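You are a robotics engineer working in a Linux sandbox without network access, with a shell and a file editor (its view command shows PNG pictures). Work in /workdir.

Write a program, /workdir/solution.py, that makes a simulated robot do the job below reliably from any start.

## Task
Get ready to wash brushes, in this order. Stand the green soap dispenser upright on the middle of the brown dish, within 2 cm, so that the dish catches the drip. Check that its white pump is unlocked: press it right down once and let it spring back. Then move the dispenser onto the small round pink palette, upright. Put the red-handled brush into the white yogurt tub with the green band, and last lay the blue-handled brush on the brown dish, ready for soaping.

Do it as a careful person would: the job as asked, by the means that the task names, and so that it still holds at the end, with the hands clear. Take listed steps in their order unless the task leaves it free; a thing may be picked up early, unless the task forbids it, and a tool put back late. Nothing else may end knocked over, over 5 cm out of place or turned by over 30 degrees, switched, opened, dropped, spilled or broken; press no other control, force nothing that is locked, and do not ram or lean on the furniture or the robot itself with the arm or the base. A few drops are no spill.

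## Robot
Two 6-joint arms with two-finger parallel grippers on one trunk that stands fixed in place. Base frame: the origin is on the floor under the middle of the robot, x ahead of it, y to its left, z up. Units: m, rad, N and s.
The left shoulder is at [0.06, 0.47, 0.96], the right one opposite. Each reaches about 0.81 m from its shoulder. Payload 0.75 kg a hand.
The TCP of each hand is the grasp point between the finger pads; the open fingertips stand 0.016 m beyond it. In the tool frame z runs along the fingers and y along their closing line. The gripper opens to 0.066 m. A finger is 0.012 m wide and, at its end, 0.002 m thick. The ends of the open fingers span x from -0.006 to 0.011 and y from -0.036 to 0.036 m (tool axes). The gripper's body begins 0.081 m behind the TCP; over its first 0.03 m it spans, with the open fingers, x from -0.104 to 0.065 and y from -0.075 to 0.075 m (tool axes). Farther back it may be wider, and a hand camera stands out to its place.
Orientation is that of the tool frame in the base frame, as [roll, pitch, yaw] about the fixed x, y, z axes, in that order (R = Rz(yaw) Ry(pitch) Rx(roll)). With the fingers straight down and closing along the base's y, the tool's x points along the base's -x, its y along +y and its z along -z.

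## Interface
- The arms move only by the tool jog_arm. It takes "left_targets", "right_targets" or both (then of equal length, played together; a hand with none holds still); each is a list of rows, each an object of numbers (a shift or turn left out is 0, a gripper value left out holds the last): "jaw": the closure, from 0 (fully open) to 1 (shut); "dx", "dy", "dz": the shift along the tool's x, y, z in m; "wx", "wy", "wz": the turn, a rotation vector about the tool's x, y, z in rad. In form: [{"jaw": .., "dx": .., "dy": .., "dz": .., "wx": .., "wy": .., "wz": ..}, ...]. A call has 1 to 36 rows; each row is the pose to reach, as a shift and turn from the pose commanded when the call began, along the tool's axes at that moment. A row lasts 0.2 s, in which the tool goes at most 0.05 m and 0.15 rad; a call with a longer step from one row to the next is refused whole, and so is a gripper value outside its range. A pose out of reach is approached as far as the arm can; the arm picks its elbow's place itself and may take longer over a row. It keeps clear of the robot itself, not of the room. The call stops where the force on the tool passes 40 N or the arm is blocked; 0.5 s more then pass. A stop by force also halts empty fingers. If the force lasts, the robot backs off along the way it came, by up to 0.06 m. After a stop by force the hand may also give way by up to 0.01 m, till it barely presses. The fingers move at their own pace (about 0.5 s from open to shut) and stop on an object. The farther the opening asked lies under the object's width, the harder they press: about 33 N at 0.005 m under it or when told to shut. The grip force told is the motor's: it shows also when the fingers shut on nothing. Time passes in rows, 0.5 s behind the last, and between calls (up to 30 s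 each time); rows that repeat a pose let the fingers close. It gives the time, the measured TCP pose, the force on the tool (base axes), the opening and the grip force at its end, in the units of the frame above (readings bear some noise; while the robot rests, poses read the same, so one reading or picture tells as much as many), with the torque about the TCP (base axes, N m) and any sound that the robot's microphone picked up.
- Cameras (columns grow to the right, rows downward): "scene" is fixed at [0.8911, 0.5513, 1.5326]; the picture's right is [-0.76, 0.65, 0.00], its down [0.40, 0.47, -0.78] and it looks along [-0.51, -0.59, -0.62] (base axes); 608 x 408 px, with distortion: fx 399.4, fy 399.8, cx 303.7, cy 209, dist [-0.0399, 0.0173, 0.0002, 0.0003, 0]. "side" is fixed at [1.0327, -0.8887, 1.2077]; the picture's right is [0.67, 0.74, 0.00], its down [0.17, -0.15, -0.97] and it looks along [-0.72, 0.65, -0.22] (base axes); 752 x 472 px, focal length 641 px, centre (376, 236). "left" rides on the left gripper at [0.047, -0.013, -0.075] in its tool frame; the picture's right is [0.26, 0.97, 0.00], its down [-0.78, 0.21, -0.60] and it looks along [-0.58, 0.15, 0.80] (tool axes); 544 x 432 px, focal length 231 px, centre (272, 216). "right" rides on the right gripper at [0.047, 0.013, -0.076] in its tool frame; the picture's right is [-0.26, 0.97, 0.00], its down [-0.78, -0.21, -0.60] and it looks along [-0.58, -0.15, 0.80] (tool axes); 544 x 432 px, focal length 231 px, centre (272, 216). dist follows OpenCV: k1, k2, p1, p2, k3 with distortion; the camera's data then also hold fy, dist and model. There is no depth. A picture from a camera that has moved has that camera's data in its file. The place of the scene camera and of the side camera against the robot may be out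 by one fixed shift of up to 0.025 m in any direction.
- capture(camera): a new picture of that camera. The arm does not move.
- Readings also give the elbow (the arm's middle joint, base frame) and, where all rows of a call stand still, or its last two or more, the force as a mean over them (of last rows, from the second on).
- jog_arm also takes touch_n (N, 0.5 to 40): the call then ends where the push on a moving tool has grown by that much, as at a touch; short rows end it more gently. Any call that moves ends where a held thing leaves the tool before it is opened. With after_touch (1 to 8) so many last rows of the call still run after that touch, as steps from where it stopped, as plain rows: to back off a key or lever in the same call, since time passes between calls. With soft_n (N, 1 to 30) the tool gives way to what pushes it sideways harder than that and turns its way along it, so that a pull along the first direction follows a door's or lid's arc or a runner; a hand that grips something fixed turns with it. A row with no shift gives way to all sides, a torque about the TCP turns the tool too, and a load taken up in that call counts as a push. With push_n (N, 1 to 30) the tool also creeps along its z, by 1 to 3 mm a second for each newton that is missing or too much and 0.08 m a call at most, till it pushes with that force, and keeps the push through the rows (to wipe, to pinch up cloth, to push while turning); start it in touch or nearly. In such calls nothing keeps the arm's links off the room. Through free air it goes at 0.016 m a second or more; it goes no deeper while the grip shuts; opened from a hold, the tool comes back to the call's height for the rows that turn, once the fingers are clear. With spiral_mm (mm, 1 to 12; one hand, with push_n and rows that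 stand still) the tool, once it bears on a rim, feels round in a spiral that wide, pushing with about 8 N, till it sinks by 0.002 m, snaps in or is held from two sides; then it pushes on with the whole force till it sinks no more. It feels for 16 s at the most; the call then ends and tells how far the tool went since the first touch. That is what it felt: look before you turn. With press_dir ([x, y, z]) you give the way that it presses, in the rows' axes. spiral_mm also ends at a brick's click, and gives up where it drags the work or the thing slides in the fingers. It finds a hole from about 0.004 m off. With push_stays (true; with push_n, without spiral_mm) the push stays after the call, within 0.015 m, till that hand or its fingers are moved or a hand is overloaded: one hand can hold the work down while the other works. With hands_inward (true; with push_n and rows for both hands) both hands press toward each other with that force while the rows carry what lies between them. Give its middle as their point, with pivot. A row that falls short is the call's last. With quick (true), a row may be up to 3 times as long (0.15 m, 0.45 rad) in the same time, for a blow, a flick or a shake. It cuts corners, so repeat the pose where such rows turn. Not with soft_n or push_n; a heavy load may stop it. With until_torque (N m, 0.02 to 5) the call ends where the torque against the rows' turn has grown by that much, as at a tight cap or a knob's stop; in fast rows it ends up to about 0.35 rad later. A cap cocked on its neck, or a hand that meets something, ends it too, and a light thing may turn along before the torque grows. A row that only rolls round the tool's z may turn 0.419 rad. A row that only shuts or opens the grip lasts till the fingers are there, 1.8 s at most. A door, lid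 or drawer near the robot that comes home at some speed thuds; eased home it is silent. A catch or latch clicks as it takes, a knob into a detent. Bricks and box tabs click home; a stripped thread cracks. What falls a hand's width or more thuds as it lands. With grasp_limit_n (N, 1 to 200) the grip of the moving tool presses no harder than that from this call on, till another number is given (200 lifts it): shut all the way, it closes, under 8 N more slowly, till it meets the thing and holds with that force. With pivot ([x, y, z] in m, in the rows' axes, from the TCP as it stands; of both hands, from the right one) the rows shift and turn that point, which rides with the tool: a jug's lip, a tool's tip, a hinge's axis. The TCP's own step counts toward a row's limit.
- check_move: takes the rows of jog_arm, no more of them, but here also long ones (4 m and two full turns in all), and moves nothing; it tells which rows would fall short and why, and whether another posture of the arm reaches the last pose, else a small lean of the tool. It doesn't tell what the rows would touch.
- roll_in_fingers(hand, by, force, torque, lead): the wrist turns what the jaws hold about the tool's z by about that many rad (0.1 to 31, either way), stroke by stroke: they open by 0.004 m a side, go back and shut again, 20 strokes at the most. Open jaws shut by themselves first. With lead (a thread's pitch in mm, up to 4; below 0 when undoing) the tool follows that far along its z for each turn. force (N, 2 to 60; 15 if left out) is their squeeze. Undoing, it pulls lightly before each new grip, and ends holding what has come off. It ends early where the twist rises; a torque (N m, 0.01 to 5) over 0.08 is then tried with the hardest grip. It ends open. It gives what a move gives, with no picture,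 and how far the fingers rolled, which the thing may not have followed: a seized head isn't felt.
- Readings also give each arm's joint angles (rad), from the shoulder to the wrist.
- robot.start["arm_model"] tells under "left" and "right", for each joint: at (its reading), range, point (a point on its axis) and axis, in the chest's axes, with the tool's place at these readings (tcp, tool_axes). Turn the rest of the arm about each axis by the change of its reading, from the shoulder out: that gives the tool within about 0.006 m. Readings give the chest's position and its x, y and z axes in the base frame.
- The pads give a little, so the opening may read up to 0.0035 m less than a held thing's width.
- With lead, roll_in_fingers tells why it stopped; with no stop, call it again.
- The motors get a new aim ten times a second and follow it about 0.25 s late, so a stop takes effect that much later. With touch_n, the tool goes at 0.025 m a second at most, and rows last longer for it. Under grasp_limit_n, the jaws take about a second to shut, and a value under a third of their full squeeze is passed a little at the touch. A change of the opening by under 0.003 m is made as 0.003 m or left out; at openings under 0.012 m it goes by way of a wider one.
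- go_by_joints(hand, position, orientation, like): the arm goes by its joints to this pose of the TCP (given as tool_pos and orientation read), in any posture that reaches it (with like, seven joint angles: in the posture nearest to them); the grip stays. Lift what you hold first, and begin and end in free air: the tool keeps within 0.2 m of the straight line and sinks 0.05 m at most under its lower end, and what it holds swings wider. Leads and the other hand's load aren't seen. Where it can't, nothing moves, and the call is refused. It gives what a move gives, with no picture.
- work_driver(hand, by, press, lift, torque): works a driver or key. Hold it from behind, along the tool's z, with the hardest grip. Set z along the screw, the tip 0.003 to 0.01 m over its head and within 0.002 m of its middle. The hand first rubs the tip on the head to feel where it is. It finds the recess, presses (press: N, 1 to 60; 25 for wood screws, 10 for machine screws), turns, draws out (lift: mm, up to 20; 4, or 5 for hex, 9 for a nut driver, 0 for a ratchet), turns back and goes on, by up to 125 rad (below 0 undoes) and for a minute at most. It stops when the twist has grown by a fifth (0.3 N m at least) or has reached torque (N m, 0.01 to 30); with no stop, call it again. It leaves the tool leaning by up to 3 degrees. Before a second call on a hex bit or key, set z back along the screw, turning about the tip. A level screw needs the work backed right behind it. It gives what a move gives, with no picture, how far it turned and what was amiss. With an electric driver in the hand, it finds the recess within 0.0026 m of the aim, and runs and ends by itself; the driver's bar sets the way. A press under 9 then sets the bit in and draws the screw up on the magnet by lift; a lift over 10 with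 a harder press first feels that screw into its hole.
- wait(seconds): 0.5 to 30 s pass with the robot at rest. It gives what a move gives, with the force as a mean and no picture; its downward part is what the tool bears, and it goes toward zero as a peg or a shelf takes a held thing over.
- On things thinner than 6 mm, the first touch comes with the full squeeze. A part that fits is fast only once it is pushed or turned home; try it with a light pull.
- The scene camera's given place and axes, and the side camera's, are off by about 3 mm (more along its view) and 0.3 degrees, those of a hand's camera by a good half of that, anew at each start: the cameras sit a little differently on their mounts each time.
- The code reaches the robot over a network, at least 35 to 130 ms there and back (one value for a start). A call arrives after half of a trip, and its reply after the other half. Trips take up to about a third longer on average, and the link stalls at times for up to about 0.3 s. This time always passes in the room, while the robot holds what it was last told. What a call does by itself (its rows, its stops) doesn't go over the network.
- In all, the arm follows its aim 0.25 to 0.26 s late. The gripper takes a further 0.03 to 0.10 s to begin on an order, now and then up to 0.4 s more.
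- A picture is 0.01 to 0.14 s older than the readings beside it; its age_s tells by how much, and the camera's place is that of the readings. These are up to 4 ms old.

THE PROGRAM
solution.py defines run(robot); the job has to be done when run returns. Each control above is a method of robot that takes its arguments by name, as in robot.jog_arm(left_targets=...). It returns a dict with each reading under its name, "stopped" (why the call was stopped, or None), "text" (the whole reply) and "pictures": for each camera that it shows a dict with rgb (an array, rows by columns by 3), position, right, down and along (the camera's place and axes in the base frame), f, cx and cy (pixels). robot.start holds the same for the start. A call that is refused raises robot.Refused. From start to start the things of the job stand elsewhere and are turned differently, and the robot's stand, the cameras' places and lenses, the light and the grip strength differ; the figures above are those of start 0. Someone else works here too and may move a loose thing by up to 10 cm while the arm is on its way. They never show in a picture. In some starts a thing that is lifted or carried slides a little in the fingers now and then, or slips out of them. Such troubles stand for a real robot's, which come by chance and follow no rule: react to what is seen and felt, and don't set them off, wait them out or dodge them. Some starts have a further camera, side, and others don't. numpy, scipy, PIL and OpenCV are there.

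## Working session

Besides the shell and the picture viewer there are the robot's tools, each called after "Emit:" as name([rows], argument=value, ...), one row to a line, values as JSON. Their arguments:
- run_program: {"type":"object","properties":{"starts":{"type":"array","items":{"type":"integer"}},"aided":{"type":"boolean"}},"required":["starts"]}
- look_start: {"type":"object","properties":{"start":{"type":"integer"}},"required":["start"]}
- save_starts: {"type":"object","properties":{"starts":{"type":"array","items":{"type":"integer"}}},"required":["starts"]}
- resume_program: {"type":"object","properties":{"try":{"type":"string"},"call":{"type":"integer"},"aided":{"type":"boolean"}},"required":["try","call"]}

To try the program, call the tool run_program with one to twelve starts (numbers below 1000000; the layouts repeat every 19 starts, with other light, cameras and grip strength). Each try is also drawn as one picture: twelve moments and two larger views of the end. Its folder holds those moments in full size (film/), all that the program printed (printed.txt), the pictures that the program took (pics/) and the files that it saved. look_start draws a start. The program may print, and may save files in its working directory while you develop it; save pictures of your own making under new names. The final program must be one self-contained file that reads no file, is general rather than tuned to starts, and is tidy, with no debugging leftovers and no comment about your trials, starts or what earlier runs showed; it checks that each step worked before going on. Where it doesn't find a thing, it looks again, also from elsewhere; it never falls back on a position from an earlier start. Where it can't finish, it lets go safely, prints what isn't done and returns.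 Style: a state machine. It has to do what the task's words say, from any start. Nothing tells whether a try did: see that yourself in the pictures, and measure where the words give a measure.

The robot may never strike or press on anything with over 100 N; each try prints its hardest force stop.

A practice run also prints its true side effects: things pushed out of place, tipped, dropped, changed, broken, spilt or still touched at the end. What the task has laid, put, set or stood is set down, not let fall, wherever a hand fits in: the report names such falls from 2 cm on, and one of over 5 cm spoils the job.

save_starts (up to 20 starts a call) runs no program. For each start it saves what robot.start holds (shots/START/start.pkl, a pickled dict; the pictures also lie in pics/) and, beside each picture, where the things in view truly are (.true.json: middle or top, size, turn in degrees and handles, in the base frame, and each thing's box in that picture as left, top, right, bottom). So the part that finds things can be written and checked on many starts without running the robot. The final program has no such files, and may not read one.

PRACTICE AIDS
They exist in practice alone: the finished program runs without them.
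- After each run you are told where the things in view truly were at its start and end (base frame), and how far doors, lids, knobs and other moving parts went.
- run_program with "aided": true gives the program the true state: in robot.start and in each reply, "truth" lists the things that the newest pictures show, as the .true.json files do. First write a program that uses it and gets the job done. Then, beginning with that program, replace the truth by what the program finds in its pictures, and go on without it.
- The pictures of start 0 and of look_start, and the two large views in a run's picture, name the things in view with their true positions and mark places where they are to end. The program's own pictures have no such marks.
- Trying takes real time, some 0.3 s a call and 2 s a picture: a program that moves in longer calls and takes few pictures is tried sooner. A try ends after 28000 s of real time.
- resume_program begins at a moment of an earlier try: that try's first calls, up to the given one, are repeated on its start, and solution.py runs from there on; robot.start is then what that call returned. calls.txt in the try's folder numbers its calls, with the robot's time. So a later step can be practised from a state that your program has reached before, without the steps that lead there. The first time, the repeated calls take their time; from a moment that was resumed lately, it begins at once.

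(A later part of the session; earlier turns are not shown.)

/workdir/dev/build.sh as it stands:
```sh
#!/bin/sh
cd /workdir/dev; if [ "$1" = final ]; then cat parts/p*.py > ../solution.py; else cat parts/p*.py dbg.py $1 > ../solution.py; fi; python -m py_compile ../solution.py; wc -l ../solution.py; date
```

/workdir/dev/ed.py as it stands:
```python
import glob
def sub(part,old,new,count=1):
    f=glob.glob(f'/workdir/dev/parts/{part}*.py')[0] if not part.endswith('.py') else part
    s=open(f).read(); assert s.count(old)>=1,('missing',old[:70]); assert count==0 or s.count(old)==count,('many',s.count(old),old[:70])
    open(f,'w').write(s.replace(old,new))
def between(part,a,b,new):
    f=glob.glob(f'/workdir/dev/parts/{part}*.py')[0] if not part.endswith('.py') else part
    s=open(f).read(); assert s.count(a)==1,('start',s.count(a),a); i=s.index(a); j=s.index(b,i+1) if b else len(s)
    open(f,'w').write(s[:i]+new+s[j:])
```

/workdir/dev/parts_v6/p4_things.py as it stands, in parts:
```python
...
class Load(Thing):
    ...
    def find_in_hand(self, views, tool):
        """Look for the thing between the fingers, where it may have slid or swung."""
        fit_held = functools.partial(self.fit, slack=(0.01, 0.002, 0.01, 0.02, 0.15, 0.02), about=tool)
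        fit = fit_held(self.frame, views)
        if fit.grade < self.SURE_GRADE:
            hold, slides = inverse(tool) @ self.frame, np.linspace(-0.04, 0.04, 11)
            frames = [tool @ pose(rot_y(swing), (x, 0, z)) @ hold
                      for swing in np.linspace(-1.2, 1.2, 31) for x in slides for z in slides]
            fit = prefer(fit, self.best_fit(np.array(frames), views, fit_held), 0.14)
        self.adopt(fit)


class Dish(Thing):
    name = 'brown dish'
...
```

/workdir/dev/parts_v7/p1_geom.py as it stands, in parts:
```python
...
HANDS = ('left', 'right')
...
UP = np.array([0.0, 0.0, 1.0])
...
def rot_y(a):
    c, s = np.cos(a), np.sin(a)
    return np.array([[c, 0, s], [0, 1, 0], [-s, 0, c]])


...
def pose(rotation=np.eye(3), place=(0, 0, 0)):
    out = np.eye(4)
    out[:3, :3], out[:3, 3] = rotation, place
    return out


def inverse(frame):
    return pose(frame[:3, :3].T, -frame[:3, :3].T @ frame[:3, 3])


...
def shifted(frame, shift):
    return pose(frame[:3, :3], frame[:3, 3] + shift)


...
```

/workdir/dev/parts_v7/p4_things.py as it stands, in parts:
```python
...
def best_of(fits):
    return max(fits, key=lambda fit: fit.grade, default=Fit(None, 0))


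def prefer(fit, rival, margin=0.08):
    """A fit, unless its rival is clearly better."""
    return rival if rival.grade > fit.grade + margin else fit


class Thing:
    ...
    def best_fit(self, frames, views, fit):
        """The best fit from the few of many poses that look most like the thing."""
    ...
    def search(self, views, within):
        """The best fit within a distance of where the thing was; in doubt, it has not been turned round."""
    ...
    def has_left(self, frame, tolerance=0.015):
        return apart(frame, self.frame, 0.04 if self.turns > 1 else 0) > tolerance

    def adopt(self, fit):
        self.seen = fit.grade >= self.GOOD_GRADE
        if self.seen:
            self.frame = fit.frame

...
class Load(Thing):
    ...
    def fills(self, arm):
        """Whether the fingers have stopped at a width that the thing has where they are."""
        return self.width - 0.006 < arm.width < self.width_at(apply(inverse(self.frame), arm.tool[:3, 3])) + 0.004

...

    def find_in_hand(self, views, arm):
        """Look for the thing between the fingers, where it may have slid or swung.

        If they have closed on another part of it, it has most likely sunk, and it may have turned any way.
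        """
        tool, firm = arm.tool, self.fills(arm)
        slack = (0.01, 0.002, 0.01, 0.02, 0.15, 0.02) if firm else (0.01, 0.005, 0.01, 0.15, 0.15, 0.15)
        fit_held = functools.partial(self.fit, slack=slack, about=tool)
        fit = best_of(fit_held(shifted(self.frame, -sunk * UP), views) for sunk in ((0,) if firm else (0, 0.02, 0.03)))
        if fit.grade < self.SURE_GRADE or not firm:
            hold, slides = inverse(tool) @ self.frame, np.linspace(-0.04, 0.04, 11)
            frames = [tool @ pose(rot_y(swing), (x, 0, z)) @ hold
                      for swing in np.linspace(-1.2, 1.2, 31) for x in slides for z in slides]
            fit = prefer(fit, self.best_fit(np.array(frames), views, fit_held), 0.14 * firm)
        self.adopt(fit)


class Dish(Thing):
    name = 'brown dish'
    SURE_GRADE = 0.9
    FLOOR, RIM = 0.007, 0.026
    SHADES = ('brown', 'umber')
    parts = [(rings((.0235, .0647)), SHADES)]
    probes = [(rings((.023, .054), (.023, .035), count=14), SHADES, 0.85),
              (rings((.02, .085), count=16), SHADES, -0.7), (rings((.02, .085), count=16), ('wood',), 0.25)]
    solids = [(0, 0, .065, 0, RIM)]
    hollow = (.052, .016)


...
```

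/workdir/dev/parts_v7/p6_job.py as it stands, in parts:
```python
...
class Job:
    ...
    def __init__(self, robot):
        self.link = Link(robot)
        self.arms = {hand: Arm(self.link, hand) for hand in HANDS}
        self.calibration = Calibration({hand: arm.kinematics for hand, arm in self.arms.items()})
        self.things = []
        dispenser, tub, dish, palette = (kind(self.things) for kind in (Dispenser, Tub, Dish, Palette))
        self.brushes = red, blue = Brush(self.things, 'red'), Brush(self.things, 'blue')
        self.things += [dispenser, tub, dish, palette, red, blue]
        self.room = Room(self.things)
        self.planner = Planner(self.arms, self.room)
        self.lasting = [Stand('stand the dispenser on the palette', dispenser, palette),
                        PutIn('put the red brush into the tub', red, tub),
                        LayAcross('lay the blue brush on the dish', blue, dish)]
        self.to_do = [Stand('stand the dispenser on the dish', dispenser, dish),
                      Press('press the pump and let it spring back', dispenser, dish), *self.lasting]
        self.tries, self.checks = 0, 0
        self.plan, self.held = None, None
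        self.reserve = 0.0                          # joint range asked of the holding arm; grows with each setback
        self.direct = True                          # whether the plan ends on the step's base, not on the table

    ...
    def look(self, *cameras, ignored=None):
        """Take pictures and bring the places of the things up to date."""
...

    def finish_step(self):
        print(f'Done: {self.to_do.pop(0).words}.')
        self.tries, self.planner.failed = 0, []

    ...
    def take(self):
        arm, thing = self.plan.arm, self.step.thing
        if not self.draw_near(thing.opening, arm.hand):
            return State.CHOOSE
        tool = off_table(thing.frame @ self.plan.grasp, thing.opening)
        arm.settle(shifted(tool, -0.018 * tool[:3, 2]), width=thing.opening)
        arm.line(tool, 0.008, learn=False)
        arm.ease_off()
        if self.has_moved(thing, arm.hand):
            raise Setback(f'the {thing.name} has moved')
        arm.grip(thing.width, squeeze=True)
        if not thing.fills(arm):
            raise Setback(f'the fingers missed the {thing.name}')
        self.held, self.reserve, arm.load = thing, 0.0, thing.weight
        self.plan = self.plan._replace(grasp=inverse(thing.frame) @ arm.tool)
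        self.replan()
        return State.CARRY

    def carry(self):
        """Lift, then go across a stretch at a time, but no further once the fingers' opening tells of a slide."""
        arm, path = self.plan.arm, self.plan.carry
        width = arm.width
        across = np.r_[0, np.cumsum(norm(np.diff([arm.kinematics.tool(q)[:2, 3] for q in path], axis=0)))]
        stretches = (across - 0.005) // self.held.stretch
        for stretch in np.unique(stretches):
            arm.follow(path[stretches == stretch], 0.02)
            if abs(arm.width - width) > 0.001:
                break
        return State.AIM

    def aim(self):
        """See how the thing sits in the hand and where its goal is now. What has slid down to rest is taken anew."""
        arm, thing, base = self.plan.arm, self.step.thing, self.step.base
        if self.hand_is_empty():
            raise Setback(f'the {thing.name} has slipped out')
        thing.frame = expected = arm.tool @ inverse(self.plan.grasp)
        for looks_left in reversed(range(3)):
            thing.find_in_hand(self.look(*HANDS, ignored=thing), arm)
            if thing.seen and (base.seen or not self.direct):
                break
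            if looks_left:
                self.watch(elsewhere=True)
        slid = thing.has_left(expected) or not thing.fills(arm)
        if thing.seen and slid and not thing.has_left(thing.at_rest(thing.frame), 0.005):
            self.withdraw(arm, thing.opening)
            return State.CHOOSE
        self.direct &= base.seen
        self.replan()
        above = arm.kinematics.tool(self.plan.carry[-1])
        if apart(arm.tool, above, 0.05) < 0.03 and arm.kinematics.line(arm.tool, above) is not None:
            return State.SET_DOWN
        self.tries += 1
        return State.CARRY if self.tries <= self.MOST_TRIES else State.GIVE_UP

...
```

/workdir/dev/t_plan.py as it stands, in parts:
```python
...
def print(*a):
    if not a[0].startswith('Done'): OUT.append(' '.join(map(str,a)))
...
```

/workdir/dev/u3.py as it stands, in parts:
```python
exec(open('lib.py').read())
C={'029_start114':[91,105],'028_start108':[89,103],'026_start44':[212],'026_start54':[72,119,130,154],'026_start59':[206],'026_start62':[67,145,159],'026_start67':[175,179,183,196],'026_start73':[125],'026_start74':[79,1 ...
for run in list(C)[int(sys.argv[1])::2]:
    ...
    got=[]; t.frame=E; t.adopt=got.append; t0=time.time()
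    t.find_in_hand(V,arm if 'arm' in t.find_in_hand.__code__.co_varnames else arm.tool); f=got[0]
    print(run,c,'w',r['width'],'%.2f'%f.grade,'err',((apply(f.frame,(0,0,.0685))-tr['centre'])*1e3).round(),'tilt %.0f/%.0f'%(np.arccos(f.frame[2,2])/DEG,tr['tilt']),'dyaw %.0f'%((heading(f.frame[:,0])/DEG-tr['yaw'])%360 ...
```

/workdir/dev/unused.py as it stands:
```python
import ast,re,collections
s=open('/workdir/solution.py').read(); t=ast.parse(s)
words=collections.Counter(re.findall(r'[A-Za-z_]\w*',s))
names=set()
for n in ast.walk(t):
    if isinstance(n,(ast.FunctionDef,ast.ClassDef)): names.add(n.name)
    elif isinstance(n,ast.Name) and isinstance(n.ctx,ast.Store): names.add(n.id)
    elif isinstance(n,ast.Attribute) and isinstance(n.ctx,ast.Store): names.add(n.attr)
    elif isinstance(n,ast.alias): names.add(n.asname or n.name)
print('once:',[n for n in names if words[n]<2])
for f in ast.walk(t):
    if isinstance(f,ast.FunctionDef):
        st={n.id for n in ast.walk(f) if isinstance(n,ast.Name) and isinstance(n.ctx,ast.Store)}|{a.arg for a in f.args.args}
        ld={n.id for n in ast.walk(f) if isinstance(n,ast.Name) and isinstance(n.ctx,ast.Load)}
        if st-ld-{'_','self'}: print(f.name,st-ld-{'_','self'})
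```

```bash
cd /workdir/dev; export OMP_NUM_THREADS=1; cat > /tmp/e.py <<'EOF'
from ed import *
between('p4','    def find_in_hand(self, views, arm):','\n\nclass Dish','''    def find_in_hand(self, views, tool, slid):
        """Look for the thing between the fingers, where it may have shifted or swung.

        If a slide was felt, it has most likely sunk, and it may have turned any way.
        """
        slack = (0.01, 0.005, 0.01, 0.15, 0.15, 0.15) if slid else (0.01, 0.002, 0.01, 0.02, 0.15, 0.02)
        fit_held = functools.partial(self.fit, slack=slack, about=tool)
        fit = best_of(fit_held(shifted(self.frame, -sunk * UP), views) for sunk in ((0, 0.02, 0.03) if slid else (0,)))
        if fit.grade < self.SURE_GRADE or slid:
            hold, slides = inverse(tool) @ self.frame, np.linspace(-0.04, 0.04, 11)
            frames = [tool @ pose(rot_y(swing), (x, 0, z)) @ hold
                      for swing in np.linspace(-1.2, 1.2, 31) for x in slides for z in slides]
            fit = prefer(fit, self.best_fit(np.array(frames), views, fit_held), 0.03 if slid else 0.14)
        self.adopt(fit)
''')
sub('p6','''        self.reserve = 0.0  ''','''        self.gripped = 0.0                          # the fingers' opening when the hold was last checked
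        self.reserve = 0.0  ''')
sub('p6','''    def finish_step(self):''','''    def has_slid(self):
        return abs(self.plan.arm.width - self.gripped) > 0.001

    def finish_step(self):''')
sub('p6','self.held, self.reserve, arm.load = thing, 0.0, thing.weight','self.held, self.gripped, self.reserve, arm.load = thing, arm.width, 0.0, thing.weight')
sub('p6','''        width = arm.width
        across''','''        across''')
sub('p6','if abs(arm.width - width) > 0.001:','if self.has_slid():')
sub('p6','''        for looks_left in reversed(range(3)):
            thing.find_in_hand(self.look(*HANDS, ignored=thing), arm)''','''        slid, self.gripped = self.has_slid(), arm.width
        for looks_left in reversed(range(3)):
            thing.find_in_hand(self.look(*HANDS, ignored=thing), arm.tool, slid)''')
sub('p6','''        slid = thing.has_left(expected) or not thing.fills(arm)
        if thing.seen and slid and not''','''        if thing.seen and (slid or thing.has_left(expected)) and not''')
sub('u3.py',"t.find_in_hand(V,arm if 'arm' in t.find_in_hand.__code__.co_varnames else arm.tool)","t.find_in_hand(V,arm.tool,c not in (105,103))")
EOF
PYTHONPATH=. python /tmp/e.py; python u3.py 0 > o1 & python u3.py 1 > o2; wait; sort o1 o2; cat > w1.py <<'EOF'
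import glob,re,sys
for f in sorted(glob.glob('/workdir/runs/02[4-9]*/notes.txt')):
    w0=None;w=None;out=[]
    L=open(f).read().split('\n')
    for i,l in enumerate(L):
        s=l.split()
        if len(s)>3 and s[1]=='grip' and float(s[4])>5: w0=float(s[3]); h=s[2]
        if len(s)>3 and s[1]=='move' and w0 and s[2]==h: w=float(s[-1])
        if 'in hand moved' in l:
            if abs(w-w0)>.0007 and (w0<.02 and 'soap' not in L[i-1] or abs(w-w0)<.003): out.append('%s %s %.1f>%.1f %s'%(s[0],L[i-1].split()[2],w0*1e3,w*1e3,[round(float(x)) for x in re.search(r'\((.*)\)',l)[1].split()[:3]]))
            w0=w
    if out: print(f.split('/')[-2],' | '.join(out))
EOF
python w1.py
```

```text
014_start28 81 w 0.0146 0.98 err [-3.  1. -1.] tilt 6/6 dyaw -0 rest True 0.4s
016_start11 138 w 0.0283 0.85 err [ 1. -1. -1.] tilt 24/25 dyaw -1 rest False 0.4s
023_start54 31 w 0.014 0.89 err [-3. -0. -0.] tilt 16/15 dyaw -2 rest False 0.4s
024_start74 30 w 0.0299 0.85 err [ 3. -2. -5.] tilt 7/6 dyaw -2 rest False 0.4s
025_start59 81 w 0.0244 0.81 err [-0.  0.  1.] tilt 18/18 dyaw -3 rest False 0.4s
025_start65 31 w 0.0282 0.90 err [-4.  2. -1.] tilt 10/9 dyaw -3 rest False 0.4s
025_start67 78 w 0.0211 0.93 err [-4. -2.  0.] tilt 6/7 dyaw -0 rest False 0.4s
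026_start44 212 w 0.0201 0.87 err [ 2.  2. -0.] tilt 1/1 dyaw 2 rest True 0.4s
026_start54 119 w 0.0185 0.77 err [-2.  1.  0.] tilt 0/0 dyaw -0 rest True 0.4s
026_start54 130 w 0.0181 0.85 err [-3.  2.  1.] tilt 4/4 dyaw 1 rest False 0.4s
026_start54 154 w 0.0194 0.81 err [-2.  0. -0.] tilt 1/1 dyaw -5 rest True 0.4s
026_start54 72 w 0.0181 0.79 err [-3.  1. -0.] tilt 3/3 dyaw 1 rest True 0.4s
026_start59 206 w 0.0208 0.85 err [-2. -1.  0.] tilt 2/2 dyaw 3 rest True 0.4s
026_start62 145 w 0.0227 0.75 err [8. 8. 0.] tilt 6/14 dyaw 1 rest False 0.4s
026_start62 159 w 0.0222 0.80 err [0. 2. 2.] tilt 13/14 dyaw -4 rest False 0.4s
026_start62 67 w 0.0128 0.86 err [1. 1. 1.] tilt 13/15 dyaw -5 rest False 0.4s
026_start67 175 w 0.015 0.68 err [-2. -1.  1.] tilt 1/1 dyaw -7 rest True 0.4s
026_start67 179 w 0.015 0.62 err [-1. -2.  2.] tilt 5/1 dyaw -6 rest True 0.4s
026_start67 183 w 0.0148 0.70 err [-2. -1.  1.] tilt 0/1 dyaw -8 rest True 0.4s
026_start67 196 w 0.0146 0.82 err [-3. -1.  1.] tilt 2/3 dyaw -7 rest False 0.4s
026_start73 125 w 0.0272 0.89 err [-2.  2.  0.] tilt 33/33 dyaw -0 rest False 0.4s
026_start74 153 w 0.0267 0.77 err [ 2.  4. -0.] tilt 5/3 dyaw 1 rest False 0.4s
026_start74 79 w 0.0269 0.79 err [1. 2. 0.] tilt 1/1 dyaw 1 rest False 0.4s
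028_start108 103 w 0.021 0.86 err [-1.  1.  1.] tilt 3/3 dyaw 0 rest False 0.0s
028_start108 89 w 0.021 0.74 err [-2. -0.  4.] tilt 7/4 dyaw 0 rest False 0.4s
029_start114 105 w 0.0181 0.76 err [-0.  1.  0.] tilt 2/2 dyaw -14 rest False 0.0s
029_start114 91 w 0.0186 0.72 err [ 2. -3.  4.] tilt 4/2 dyaw -19 rest True 0.4s
024_start73 80 soap 29.1>27.4 [1, 0, -2]
024_start77 30 soap 29.2>27.5 [0, 1, -2]
025_start65 31 soap 29.2>28.2 [16, -3, -5] | 83 soap 29.2>27.5 [2, -1, -2]
026_start47 30 soap 29.0>27.4 [-3, -3, 0] | 108 soap 27.8>27.0 [-2, -3, -2] | 141 soap 28.3>27.4 [-4, -1, -2]
026_start54 37 soap 29.3>27.8 [0, 2, 0] | 175 soap 29.1>28.1 [-2, 1, -2]
026_start59 97 soap 29.0>27.1 [1, 1, 1] | 134 soap 29.4>27.4 [2, 0, -1]
026_start61 97 soap 29.5>27.6 [2, 0, 1] | 132 soap 29.5>27.3 [2, 1, -1]
026_start62 114 soap 28.4>27.1 [3, -2, 1]
026_start66 200 soap 29.5>28.0 [-2, -1, -1]
026_start67 65 soap 28.7>27.0 [-1, -1, -2]
026_start73 159 soap 29.1>27.2 [1, 0, -2]
026_start74 153 soap 27.8>26.7 [1, -7, -6]
027_start92 123 soap 29.3>27.4 [1, 1, 0]
028_start101 38 soap 29.2>27.9 [1, 0, 0]
028_start105 94 soap 28.1>27.0 [0, 1, -2]
028_start98 39 soap 28.5>27.6 [-1, 0, -2]
029_start114 120 soap 29.5>27.3 [-3, 1, 2]
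029_start115 36 soap 29.3>27.0 [1, 0, 0] | 141 red 12.5>11.0 [5, 2, -1]
```

```bash
cd /workdir/dev; export OMP_NUM_THREADS=1; cat > /tmp/e.py <<'EOF'
from ed import *
between('p4','        fit = best_of(fit_held(shifted','\n\nclass Dish','''        fit = fit_held(self.frame, views)
        if fit.grade < self.SURE_GRADE or slid:
            hold, slides = inverse(tool) @ self.frame, np.linspace(-0.04, 0.04, 11)
            frames = [tool @ pose(rot_y(swing), (x, 0, z)) @ hold
                      for swing in np.linspace(-1.2, 1.2, 31) for x in slides for z in slides]
            sunk = [fit_held(shifted(self.frame, -depth * UP), views) for depth in (0.02, 0.03, 0.04) if slid]
            rival = best_of([self.best_fit(np.array(frames), views, fit_held), *sunk])
            fit = prefer(fit, rival, 0.06 if slid else 0.14)
        self.adopt(fit)
''')
sub('u3.py',"c not in (105,103))","True)")
sub('u3.py',"C={","C={'024_start73':[80],'024_start77':[30],'026_start47':[30,108,141],'027_start92':[123],")
sub('u3.py',"'026_start54':[","'026_start54':[37,175,")
sub('u3.py',"'026_start59':[","'026_start59':[97,134,")
EOF
PYTHONPATH=. python /tmp/e.py; python u3.py 0 > o1 & python u3.py 1 > o2; wait; sort o1 o2 | cut -c1-90
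```

```text
014_start28 81 w 0.0146 0.98 err [-3.  1. -1.] tilt 6/6 dyaw -0 rest True 0.4s
016_start11 138 w 0.0283 0.85 err [ 1. -1. -1.] tilt 24/25 dyaw -1 rest False 0.4s
023_start54 31 w 0.014 0.89 err [-3. -0. -0.] tilt 16/15 dyaw -2 rest False 0.4s
024_start73 80 w 0.0274 0.81 err [-1.  3. -0.] tilt 3/2 dyaw 3 rest False 0.4s
024_start74 30 w 0.0299 0.85 err [ 3. -2. -5.] tilt 7/6 dyaw -2 rest False 0.4s
024_start77 30 w 0.0275 0.84 err [-3. -0. -0.] tilt 2/2 dyaw -0 rest False 0.4s
025_start59 81 w 0.0244 0.81 err [-0.  0.  1.] tilt 18/18 dyaw -3 rest False 0.4s
025_start65 31 w 0.0282 0.90 err [-4.  2. -1.] tilt 10/9 dyaw -3 rest False 0.5s
025_start67 78 w 0.0211 0.93 err [-4. -2.  0.] tilt 6/7 dyaw -0 rest False 0.4s
026_start44 212 w 0.0201 0.87 err [ 2.  2. -0.] tilt 1/1 dyaw 2 rest True 0.5s
026_start47 108 w 0.027 0.81 err [-2. -1.  0.] tilt 1/3 dyaw 1 rest False 0.4s
026_start47 141 w 0.0274 0.83 err [-0. -1.  1.] tilt 2/2 dyaw 1 rest False 0.4s
026_start47 30 w 0.0274 0.73 err [-1. -2.  0.] tilt 1/2 dyaw 4 rest False 0.4s
026_start54 119 w 0.0185 0.77 err [-2.  1.  0.] tilt 0/0 dyaw -0 rest True 0.4s
026_start54 130 w 0.0181 0.85 err [-3.  2.  1.] tilt 4/4 dyaw 1 rest False 0.4s
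026_start54 154 w 0.0194 0.81 err [-2.  0. -0.] tilt 1/1 dyaw -5 rest True 0.4s
026_start54 175 w 0.0281 0.85 err [-3.  1.  0.] tilt 1/1 dyaw -1 rest False 0.4s
026_start54 37 w 0.0278 0.84 err [-2.  1. -0.] tilt 1/2 dyaw -0 rest False 0.4s
026_start54 72 w 0.0181 0.79 err [-3.  1. -0.] tilt 3/3 dyaw 1 rest True 0.4s
026_start59 134 w 0.0274 0.78 err [-2. -2. -0.] tilt 2/2 dyaw -4 rest False 0.5s
026_start59 206 w 0.0208 0.85 err [-2. -1.  0.] tilt 2/2 dyaw 3 rest True 0.5s
026_start59 97 w 0.0271 0.74 err [-2. -2.  0.] tilt 3/4 dyaw -3 rest False 0.5s
026_start62 145 w 0.0227 0.75 err [8. 8. 0.] tilt 6/14 dyaw 1 rest False 0.4s
026_start62 159 w 0.0222 0.80 err [0. 2. 2.] tilt 13/14 dyaw -4 rest False 0.4s
026_start62 67 w 0.0128 0.89 err [-0.  1.  1.] tilt 15/15 dyaw -1 rest False 0.4s
026_start67 175 w 0.015 0.68 err [-2. -1.  1.] tilt 1/1 dyaw -7 rest True 0.5s
026_start67 179 w 0.015 0.62 err [-1. -2.  2.] tilt 5/1 dyaw -6 rest True 0.5s
026_start67 183 w 0.0148 0.70 err [-2. -1.  1.] tilt 0/1 dyaw -8 rest True 0.5s
026_start67 196 w 0.0146 0.83 err [-4. -2.  1.] tilt 3/3 dyaw -6 rest False 0.5s
026_start73 125 w 0.0272 0.89 err [-2.  2.  0.] tilt 33/33 dyaw -0 rest False 0.5s
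026_start74 153 w 0.0267 0.77 err [ 2.  4. -0.] tilt 5/3 dyaw 1 rest False 0.5s
026_start74 79 w 0.0269 0.79 err [1. 2. 0.] tilt 1/1 dyaw 1 rest False 0.5s
027_start92 123 w 0.0274 0.78 err [-3. -1.  0.] tilt 2/2 dyaw -0 rest False 0.4s
028_start108 103 w 0.021 0.87 err [-1.  1.  1.] tilt 3/3 dyaw -1 rest False 0.4s
028_start108 89 w 0.021 0.74 err [-3. -3.  3.] tilt 3/4 dyaw 1 rest True 0.4s
029_start114 105 w 0.0181 0.85 err [-0. -1.  0.] tilt 2/2 dyaw -7 rest False 0.4s
029_start114 91 w 0.0186 0.72 err [ 2. -3.  4.] tilt 4/2 dyaw -19 rest True 0.5s
```

```bash
cd /workdir/dev; ./build.sh; cat parts/p*.py | awk 'length>120'; python unused.py
```

```text
1949 ../solution.py
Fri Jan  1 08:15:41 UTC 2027
once: ['inspect', 'calibrate', 'daemon', 'recover', 'JOB', 'check', 'set_down', 'give_up', 'aim']
_found {'r'}
aspect {'view'}
width_at {'point'}
```

Emit:
run_program(starts=[121,122,123,124,125,126,127,128,129,130,131,132], aided=true)

```text
start 121: the program ran to its end; ended at 254 s after 167 calls; force stops 0; side effects: none; picture: runs/030_start121/film.png
truly, at the start (base frame, m): soap dispenser middle [0.56, -0.147, 0.848], turned 90.0 degrees; glazed dish middle [0.571, 0.02, 0.793], turned 12.0 degrees; soap dispenser pump middle [0.56, -0.157, 0.938], slid to -0.0 (shut 0.0, open 0.013); round palette middle [0.446, -0.199, 0.786], turned -100.0 degrees; wash brush middle [0.439, 0.251, 0.786], turned 84.0 degrees; yogurt tub middle [0.612, 0.206, 0.844], turned 44.0 degrees; glaze brush middle [0.349, 0.251, 0.786], turned -107.0 degrees
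truly, at the end (base frame, m): soap dispenser middle [0.445, -0.197, 0.861], turned 90.0 degrees; glazed dish middle [0.571, 0.02, 0.793], turned 12.0 degrees; soap dispenser pump middle [0.445, -0.207, 0.95], slid to -0.0 (shut 0.0, open 0.013); round palette middle [0.446, -0.199, 0.786], turned -100.0 degrees; wash brush middle [0.631, 0.207, 0.871], turned 180.0 degrees; yogurt tub middle [0.612, 0.206, 0.844], turned 45.0 degrees; glaze brush middle [0.571, 0.019, 0.811], turned -47.0 degrees; string spool middle [0.36, 0.5, 0.818], turned 90.0 degrees
truly, parts that move: soap dispenser pump slides from 0 (shut) to 13 (open) mm: -0 at the start, -0 to 13 on the way, -0 at the end; stickered laptop lid turns from 0 (shut) to 135 (open) degrees: 107 at the start, 107 to 107 on the way, 107 at the end

start 122: the program ran to its end; ended at 275 s after 185 calls; force stops 0; side effects: none; picture: runs/030_start122/film.png
truly, at the start (base frame, m): soap dispenser middle [0.531, -0.179, 0.848], turned 90.0 degrees; glazed dish middle [0.424, 0.045, 0.793], turned 2.0 degrees; soap dispenser pump middle [0.531, -0.189, 0.938], slid to -0.0 (shut 0.0, open 0.013); round palette middle [0.384, -0.182, 0.786], turned 132.0 degrees; wash brush middle [0.475, 0.249, 0.786], turned -73.0 degrees; yogurt tub middle [0.624, 0.197, 0.844], turned 157.0 degrees; glaze brush middle [0.377, 0.231, 0.786], turned -88.0 degrees
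truly, at the end (base frame, m): soap dispenser middle [0.384, -0.18, 0.861], turned 105.0 degrees; glazed dish middle [0.424, 0.045, 0.793], turned 2.0 degrees; soap dispenser pump middle [0.386, -0.19, 0.95], slid to -0.0 (shut 0.0, open 0.013); round palette middle [0.384, -0.182, 0.786], turned 132.0 degrees; wash brush middle [0.616, 0.219, 0.878], turned -68.0 degrees; yogurt tub middle [0.626, 0.196, 0.844], turned 157.0 degrees; glaze brush middle [0.425, 0.043, 0.811], turned -88.0 degrees; string spool middle [0.36, 0.5, 0.818], turned 90.0 degrees
truly, parts that move: soap dispenser pump slides from 0 (shut) to 13 (open) mm: -0 at the start, -0 to 13 on the way, -0 at the end; stickered laptop lid turns from 0 (shut) to 135 (open) degrees: 107 at the start, 107 to 107 on the way, 107 at the end
121 Setback: the red brush has moved.

start 123: the program ran to its end; ended at 247 s after 166 calls; force stops 0; side effects: none; picture: runs/030_start123/film.png
truly, at the start (base frame, m): soap dispenser middle [0.515, -0.184, 0.848], turned 90.0 degrees; glazed dish middle [0.465, -0.016, 0.793], turned 91.0 degrees; soap dispenser pump middle [0.515, -0.194, 0.938], slid to -0.0 (shut 0.0, open 0.013); round palette middle [0.391, -0.213, 0.786], turned 4.0 degrees; wash brush middle [0.498, 0.24, 0.786], turned -84.0 degrees; yogurt tub middle [0.611, 0.118, 0.844], turned 14.0 degrees; glaze brush middle [0.358, 0.194, 0.786], turned 125.0 degrees; string spool middle [0.36, 0.45, 0.818], turned 90.0 degrees
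truly, at the end (base frame, m): soap dispenser middle [0.39, -0.212, 0.861], turned 106.0 degrees; glazed dish middle [0.465, -0.016, 0.793], turned 91.0 degrees; soap dispenser pump middle [0.393, -0.221, 0.95], slid to -0.0 (shut 0.0, open 0.013); round palette middle [0.391, -0.213, 0.786], turned 4.0 degrees; wash brush middle [0.612, 0.143, 0.878], turned -90.0 degrees; yogurt tub middle [0.611, 0.118, 0.844], turned 14.0 degrees; glaze brush middle [0.466, -0.016, 0.811], turned -24.0 degrees; string spool middle [0.36, 0.45, 0.818], turned 90.0 degrees; twine offcut middle [0.46, 0.454, 0.782]; card set middle [0.64, 0.388, 0.819], turned 108.0 degrees; card set middle [0.645, 0.386, 0.822], turned 120.0 degrees; card set middle [0.649, 0.387, 0.825], turned 112.0 degrees; card set middle [0.655, 0.382, 0.828], turned 117.0 degrees
truly, parts that move: soap dispenser pump slides from 0 (shut) to 13 (open) mm: -0 at the start, -0 to 13 on the way, -0 at the end; stickered laptop lid turns from 0 (shut) to 135 (open) degrees: 107 at the start, 107 to 107 on the way, 107 at the end

start 124: the program ran to its end; ended at 281 s after 180 calls; force stops 0; side effects: none; picture: runs/030_start124/film.png
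truly, at the start (base frame, m): soap dispenser middle [0.452, -0.18, 0.848], turned 90.0 degrees; glazed dish middle [0.589, 0.004, 0.793], turned -157.0 degrees; soap dispenser pump middle [0.452, -0.19, 0.938], slid to -0.0 (shut 0.0, open 0.013); round palette middle [0.351, -0.018, 0.786], turned 144.0 degrees; wash brush middle [0.458, 0.255, 0.786], turned 108.0 degrees; yogurt tub middle [0.598, 0.233, 0.844], turned 166.0 degrees; glaze brush middle [0.332, 0.253, 0.786], turned -100.0 degrees
truly, at the end (base frame, m): soap dispenser middle [0.351, -0.019, 0.861], turned 104.0 degrees; glazed dish middle [0.589, 0.004, 0.793], turned -157.0 degrees; soap dispenser pump middle [0.354, -0.028, 0.95], slid to -0.0 (shut 0.0, open 0.013); round palette middle [0.351, -0.018, 0.786], turned 144.0 degrees; wash brush middle [0.604, 0.215, 0.871], turned 111.0 degrees; yogurt tub middle [0.598, 0.233, 0.844], turned 166.0 degrees; glaze brush middle [0.589, 0.002, 0.811], turned -40.0 degrees; string spool middle [0.36, 0.5, 0.818], turned 90.0 degrees
truly, parts that move: soap dispenser pump slides from 0 (shut) to 13 (open) mm: -0 at the start, -0 to 13 on the way, -0 at the end; stickered laptop lid turns from 0 (shut) to 135 (open) degrees: 107 at the start, 107 to 107 on the way, 107 at the end
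118 Setback: the red brush has moved.

start 125: the program ran to its end; ended at 242 s after 162 calls; force stops 0; side effects: none; picture: runs/030_start125/film.png
truly, at the start (base frame, m): soap dispenser middle [0.621, -0.06, 0.848], turned 90.0 degrees; glazed dish middle [0.485, -0.01, 0.793], turned -1.0 degrees; soap dispenser pump middle [0.621, -0.07, 0.938], slid to -0.0 (shut 0.0, open 0.013); round palette middle [0.516, -0.183, 0.786], turned 76.0 degrees; wash brush middle [0.481, 0.258, 0.786], turned 114.0 degrees; yogurt tub middle [0.631, 0.186, 0.844], turned -4.0 degrees; glaze brush middle [0.366, 0.105, 0.786], turned 80.0 degrees; string spool middle [0.36, 0.45, 0.818], turned 90.0 degrees
truly, at the end (base frame, m): soap dispenser middle [0.516, -0.182, 0.861], turned 89.0 degrees; glazed dish middle [0.485, -0.01, 0.793], turned -1.0 degrees; soap dispenser pump middle [0.516, -0.192, 0.95], slid to -0.0 (shut 0.0, open 0.013); round palette middle [0.516, -0.183, 0.786], turned 76.0 degrees; wash brush middle [0.631, 0.161, 0.877], turned 90.0 degrees; yogurt tub middle [0.631, 0.186, 0.844], turned -4.0 degrees; glaze brush middle [0.486, -0.008, 0.811], turned 50.0 degrees; string spool middle [0.36, 0.45, 0.818], turned 90.0 degrees; twine offcut middle [0.46, 0.454, 0.782]; card set middle [0.64, 0.388, 0.819], turned 108.0 degrees; card set middle [0.645, 0.386, 0.822], turned 120.0 degrees; card set middle [0.649, 0.387, 0.825], turned 112.0 degrees; card set middle [0.655, 0.382, 0.828], turned 117.0 degrees; paperback book middle [0.643, 0.364, 0.797], turned 110.0 degrees
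truly, parts that move: soap dispenser pump slides from 0 (shut) to 13 (open) mm: -0 at the start, -0 to 13 on the way, -0 at the end; stickered laptop lid turns from 0 (shut) to 135 (open) degrees: 107 at the start, 107 to 107 on the way, 107 at the end

start 126: the program ran to its end; ended at 306 s after 186 calls; force stops 0; side effects: none; picture: runs/030_start126/film.png
truly, at the start (base frame, m): soap dispenser middle [0.627, -0.28, 0.848], turned 90.0 degrees; glazed dish middle [0.593, -0.091, 0.793], turned 4.0 degrees; soap dispenser pump middle [0.627, -0.29, 0.938], slid to -0.0 (shut 0.0, open 0.013); round palette middle [0.439, -0.235, 0.786], turned 37.0 degrees; wash brush middle [0.486, 0.154, 0.786], turned 86.0 degrees; yogurt tub middle [0.588, 0.115, 0.844], turned -11.0 degrees; glaze brush middle [0.406, -0.068, 0.786], turned 22.0 degrees; string spool middle [0.36, 0.4, 0.818], turned 90.0 degrees
truly, at the end (base frame, m): soap dispenser middle [0.439, -0.235, 0.861], turned 89.0 degrees; glazed dish middle [0.593, -0.091, 0.793], turned 4.0 degrees; soap dispenser pump middle [0.439, -0.245, 0.95], slid to -0.0 (shut 0.0, open 0.013); round palette middle [0.439, -0.235, 0.786], turned 37.0 degrees; wash brush middle [0.589, 0.091, 0.877], turned 90.0 degrees; yogurt tub middle [0.588, 0.115, 0.844], turned -11.0 degrees; glaze brush middle [0.593, -0.09, 0.811], turned 28.0 degrees; string spool middle [0.36, 0.4, 0.818], turned 90.0 degrees; twine offcut middle [0.46, 0.404, 0.782]; card set middle [0.64, 0.338, 0.819], turned 108.0 degrees; card set middle [0.645, 0.336, 0.822], turned 120.0 degrees; card set middle [0.649, 0.337, 0.825], turned 112.0 degrees; card set middle [0.655, 0.332, 0.828], turned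 117.0 degrees; card set middle [0.638, 0.343, 0.816], turned 116.0 degrees; paperback book middle [0.643, 0.314, 0.797], turned 110.0 degrees
truly, parts that move: soap dispenser pump slides from 0 (shut) to 13 (open) mm: -0 at the start, -0 to 13 on the way, -0 at the end; stickered laptop lid turns from 0 (shut) to 135 (open) degrees: 107 at the start, 107 to 107 on the way, 107 at the end

start 127: the program ran to its end; ended at 295 s after 188 calls; force stops 0; side effects: none; picture: runs/030_start127/film.png
truly, at the start (base frame, m): soap dispenser middle [0.527, -0.174, 0.848], turned 90.0 degrees; glazed dish middle [0.607, -0.046, 0.793], turned 170.0 degrees; soap dispenser pump middle [0.527, -0.184, 0.938], slid to -0.0 (shut 0.0, open 0.013); round palette middle [0.343, -0.051, 0.786], turned 6.0 degrees; wash brush middle [0.47, 0.213, 0.786], turned -93.0 degrees; yogurt tub middle [0.574, 0.249, 0.844], turned 154.0 degrees; glaze brush middle [0.354, 0.111, 0.786], turned -122.0 degrees
truly, at the end (base frame, m): soap dispenser middle [0.344, -0.049, 0.861], turned 120.0 degrees; glazed dish middle [0.607, -0.046, 0.793], turned 170.0 degrees; soap dispenser pump middle [0.349, -0.058, 0.95], slid to -0.0 (shut 0.0, open 0.013); round palette middle [0.343, -0.051, 0.786], turned 6.0 degrees; wash brush middle [0.574, 0.274, 0.877], turned -90.0 degrees; yogurt tub middle [0.574, 0.249, 0.844], turned 154.0 degrees; glaze brush middle [0.609, -0.047, 0.811], turned -45.0 degrees; string spool middle [0.36, 0.5, 0.818], turned 90.0 degrees
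truly, parts that move: soap dispenser pump slides from 0 (shut) to 13 (open) mm: -0 at the start, -0 to 13 on the way, -0 at the end; stickered laptop lid turns from 0 (shut) to 135 (open) degrees: 107 at the start, 107 to 107 on the way, 107 at the end

start 128: the program ran to its end; ended at 274 s after 170 calls; force stops 0; side effects: none; picture: runs/030_start128/film.png
truly, at the start (base frame, m): soap dispenser middle [0.562, -0.049, 0.848], turned 90.0 degrees; glazed dish middle [0.601, 0.102, 0.793], turned -85.0 degrees; soap dispenser pump middle [0.562, -0.059, 0.938], slid to -0.0 (shut 0.0, open 0.013); round palette middle [0.354, -0.135, 0.786], turned -76.0 degrees; wash brush middle [0.47, 0.28, 0.786], turned 90.0 degrees; yogurt tub middle [0.585, 0.27, 0.844], turned -65.0 degrees; glaze brush middle [0.406, 0.28, 0.786], turned 97.0 degrees
truly, at the end (base frame, m): soap dispenser middle [0.354, -0.136, 0.861], turned 107.0 degrees; glazed dish middle [0.601, 0.102, 0.793], turned -84.0 degrees; soap dispenser pump middle [0.357, -0.145, 0.95], slid to -0.0 (shut 0.0, open 0.013); round palette middle [0.354, -0.135, 0.786], turned -76.0 degrees; wash brush middle [0.574, 0.255, 0.871], turned 47.0 degrees; yogurt tub middle [0.585, 0.27, 0.844], turned -65.0 degrees; glaze brush middle [0.601, 0.102, 0.811], turned -8.0 degrees
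truly, parts that move: soap dispenser pump slides from 0 (shut) to 13 (open) mm: -0 at the start, -0 to 13 on the way, -0 at the end; stickered laptop lid turns from 0 (shut) to 135 (open) degrees: 107 at the start, 107 to 107 on the way, 107 at the end

start 129: the program ran to its end; ended at 282 s after 188 calls; force stops 0; side effects: none; picture: runs/030_start129/film.png
truly, at the start (base frame, m): soap dispenser middle [0.663, -0.175, 0.848], turned 90.0 degrees; glazed dish middle [0.412, -0.021, 0.793], turned -174.0 degrees; soap dispenser pump middle [0.663, -0.185, 0.938], slid to -0.0 (shut 0.0, open 0.013); round palette middle [0.454, -0.196, 0.786], turned 138.0 degrees; wash brush middle [0.407, 0.165, 0.786], turned 95.0 degrees; yogurt tub middle [0.651, 0.063, 0.844], turned 177.0 degrees; glaze brush middle [0.336, 0.185, 0.786], turned 101.0 degrees
truly, at the end (base frame, m): soap dispenser middle [0.456, -0.197, 0.861], turned 105.0 degrees; glazed dish middle [0.412, -0.021, 0.793], turned -174.0 degrees; soap dispenser pump middle [0.458, -0.207, 0.95], slid to -0.0 (shut 0.0, open 0.013); round palette middle [0.454, -0.196, 0.786], turned 138.0 degrees; wash brush middle [0.628, 0.054, 0.878], turned 22.0 degrees; yogurt tub middle [0.651, 0.063, 0.844], turned 177.0 degrees; glaze brush middle [0.413, -0.02, 0.811], turned 93.0 degrees; string spool middle [0.36, 0.45, 0.818], turned 90.0 degrees; twine offcut middle [0.46, 0.454, 0.782]; card set middle [0.64, 0.388, 0.819], turned 108.0 degrees; card set middle [0.645, 0.386, 0.822], turned 120.0 degrees; card set middle [0.649, 0.387, 0.825], turned 112.0 degrees; card set middle [0.655, 0.382, 0.828], turned 117.0 degrees; paperback book middle [0.643, 0.364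, 0.797], turned 110.0 degrees
truly, parts that move: soap dispenser pump slides from 0 (shut) to 13 (open) mm: -0 at the start, -0 to 13 on the way, -0 at the end; stickered laptop lid turns from 0 (shut) to 135 (open) degrees: 107 at the start, 107 to 107 on the way, 107 at the end
150 Setback: the blue brush has moved.

start 130: the program ran to its end; ended at 255 s after 171 calls; force stops 0; side effects: none; picture: runs/030_start130/film.png
truly, at the start (base frame, m): soap dispenser middle [0.648, -0.228, 0.848], turned 90.0 degrees; glazed dish middle [0.427, -0.005, 0.793], turned 144.0 degrees; soap dispenser pump middle [0.648, -0.238, 0.938], slid to -0.0 (shut 0.0, open 0.013); round palette middle [0.422, -0.191, 0.786], turned -22.0 degrees; wash brush middle [0.463, 0.242, 0.786], turned -102.0 degrees; yogurt tub middle [0.574, 0.206, 0.844], turned 80.0 degrees; glaze brush middle [0.388, 0.212, 0.786], turned 91.0 degrees; string spool middle [0.36, 0.45, 0.818], turned 90.0 degrees
truly, at the end (base frame, m): soap dispenser middle [0.422, -0.19, 0.861], turned 106.0 degrees; glazed dish middle [0.427, -0.005, 0.793], turned 144.0 degrees; soap dispenser pump middle [0.424, -0.2, 0.95], slid to -0.0 (shut 0.0, open 0.013); round palette middle [0.422, -0.191, 0.786], turned -22.0 degrees; wash brush middle [0.593, 0.209, 0.871], turned -176.0 degrees; yogurt tub middle [0.574, 0.206, 0.844], turned 79.0 degrees; glaze brush middle [0.425, -0.006, 0.811], turned 120.0 degrees; string spool middle [0.36, 0.45, 0.818], turned 90.0 degrees; twine offcut middle [0.46, 0.454, 0.782]; card set middle [0.64, 0.388, 0.819], turned 108.0 degrees; card set middle [0.645, 0.386, 0.822], turned 120.0 degrees; card set middle [0.649,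 0.387, 0.825], turned 112.0 degrees; card set middle [0.655, 0.382, 0.828], turned 117.0 degrees; paperback book middle [0.643, 0.364, 0.797], turned 110.0 degrees
truly, parts that move: soap dispenser pump slides from 0 (shut) to 13 (open) mm: -0 at the start, -0 to 13 on the way, -0 at the end; stickered laptop lid turns from 0 (shut) to 135 (open) degrees: 107 at the start, 107 to 107 on the way, 107 at the end

start 131: the program ran to its end; ended at 283 s after 179 calls; force stops 0; side effects: none; picture: runs/030_start131/film.png
truly, at the start (base frame, m): soap dispenser middle [0.549, -0.282, 0.848], turned 90.0 degrees; glazed dish middle [0.567, -0.013, 0.793], turned -140.0 degrees; soap dispenser pump middle [0.549, -0.292, 0.938], slid to -0.0 (shut 0.0, open 0.013); round palette middle [0.386, -0.275, 0.786], turned 116.0 degrees; wash brush middle [0.479, 0.274, 0.786], turned 69.0 degrees; yogurt tub middle [0.624, 0.198, 0.844], turned -118.0 degrees; glaze brush middle [0.335, 0.137, 0.786], turned -78.0 degrees
truly, at the end (base frame, m): soap dispenser middle [0.387, -0.274, 0.861], turned 105.0 degrees; glazed dish middle [0.567, -0.013, 0.793], turned -141.0 degrees; soap dispenser pump middle [0.389, -0.283, 0.95], slid to -0.0 (shut 0.0, open 0.013); round palette middle [0.386, -0.275, 0.786], turned 116.0 degrees; wash brush middle [0.62, 0.179, 0.871], turned 64.0 degrees; yogurt tub middle [0.624, 0.198, 0.844], turned -118.0 degrees; glaze brush middle [0.568, -0.011, 0.811], turned -46.0 degrees; string spool middle [0.36, 0.45, 0.818], turned 90.0 degrees; twine offcut middle [0.46, 0.454, 0.782]; card set middle [0.64, 0.388, 0.819], turned 108.0 degrees
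truly, parts that move: soap dispenser pump slides from 0 (shut) to 13 (open) mm: -0 at the start, -0 to 13 on the way, -0 at the end; stickered laptop lid turns from 0 (shut) to 135 (open) degrees: 107 at the start, 107 to 107 on the way, 107 at the end

start 132: the program ran to its end; ended at 249 s after 172 calls; force stops 0; side effects: none; picture: runs/030_start132/film.png
truly, at the start (base frame, m): soap dispenser middle [0.664, -0.161, 0.848], turned 90.0 degrees; glazed dish middle [0.537, -0.031, 0.793], turned 174.0 degrees; soap dispenser pump middle [0.664, -0.171, 0.938], slid to -0.0 (shut 0.0, open 0.013); round palette middle [0.355, -0.094, 0.786], turned -68.0 degrees; wash brush middle [0.498, 0.258, 0.786], turned -90.0 degrees; yogurt tub middle [0.633, 0.161, 0.844], turned 0.0 degrees; glaze brush middle [0.44, 0.216, 0.786], turned -93.0 degrees; string spool middle [0.36, 0.45, 0.818], turned 90.0 degrees
truly, at the end (base frame, m): soap dispenser middle [0.353, -0.094, 0.861], turned 73.0 degrees; glazed dish middle [0.537, -0.031, 0.793], turned 174.0 degrees; soap dispenser pump middle [0.35, -0.104, 0.95], slid to -0.0 (shut 0.0, open 0.013); round palette middle [0.355, -0.094, 0.786], turned -68.0 degrees; wash brush middle [0.634, 0.188, 0.879], turned -89.0 degrees; yogurt tub middle [0.633, 0.161, 0.844], turned 0.0 degrees; glaze brush middle [0.538, -0.03, 0.811], turned -63.0 degrees; string spool middle [0.36, 0.45, 0.818], turned 90.0 degrees; twine offcut middle [0.46, 0.454, 0.782]
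truly, parts that move: soap dispenser pump slides from 0 (shut) to 13 (open) mm: -0 at the start, -0 to 13 on the way, -0 at the end; stickered laptop lid turns from 0 (shut) to 135 (open) degrees: 107 at the start, 107 to 107 on the way, 107 at the end
```

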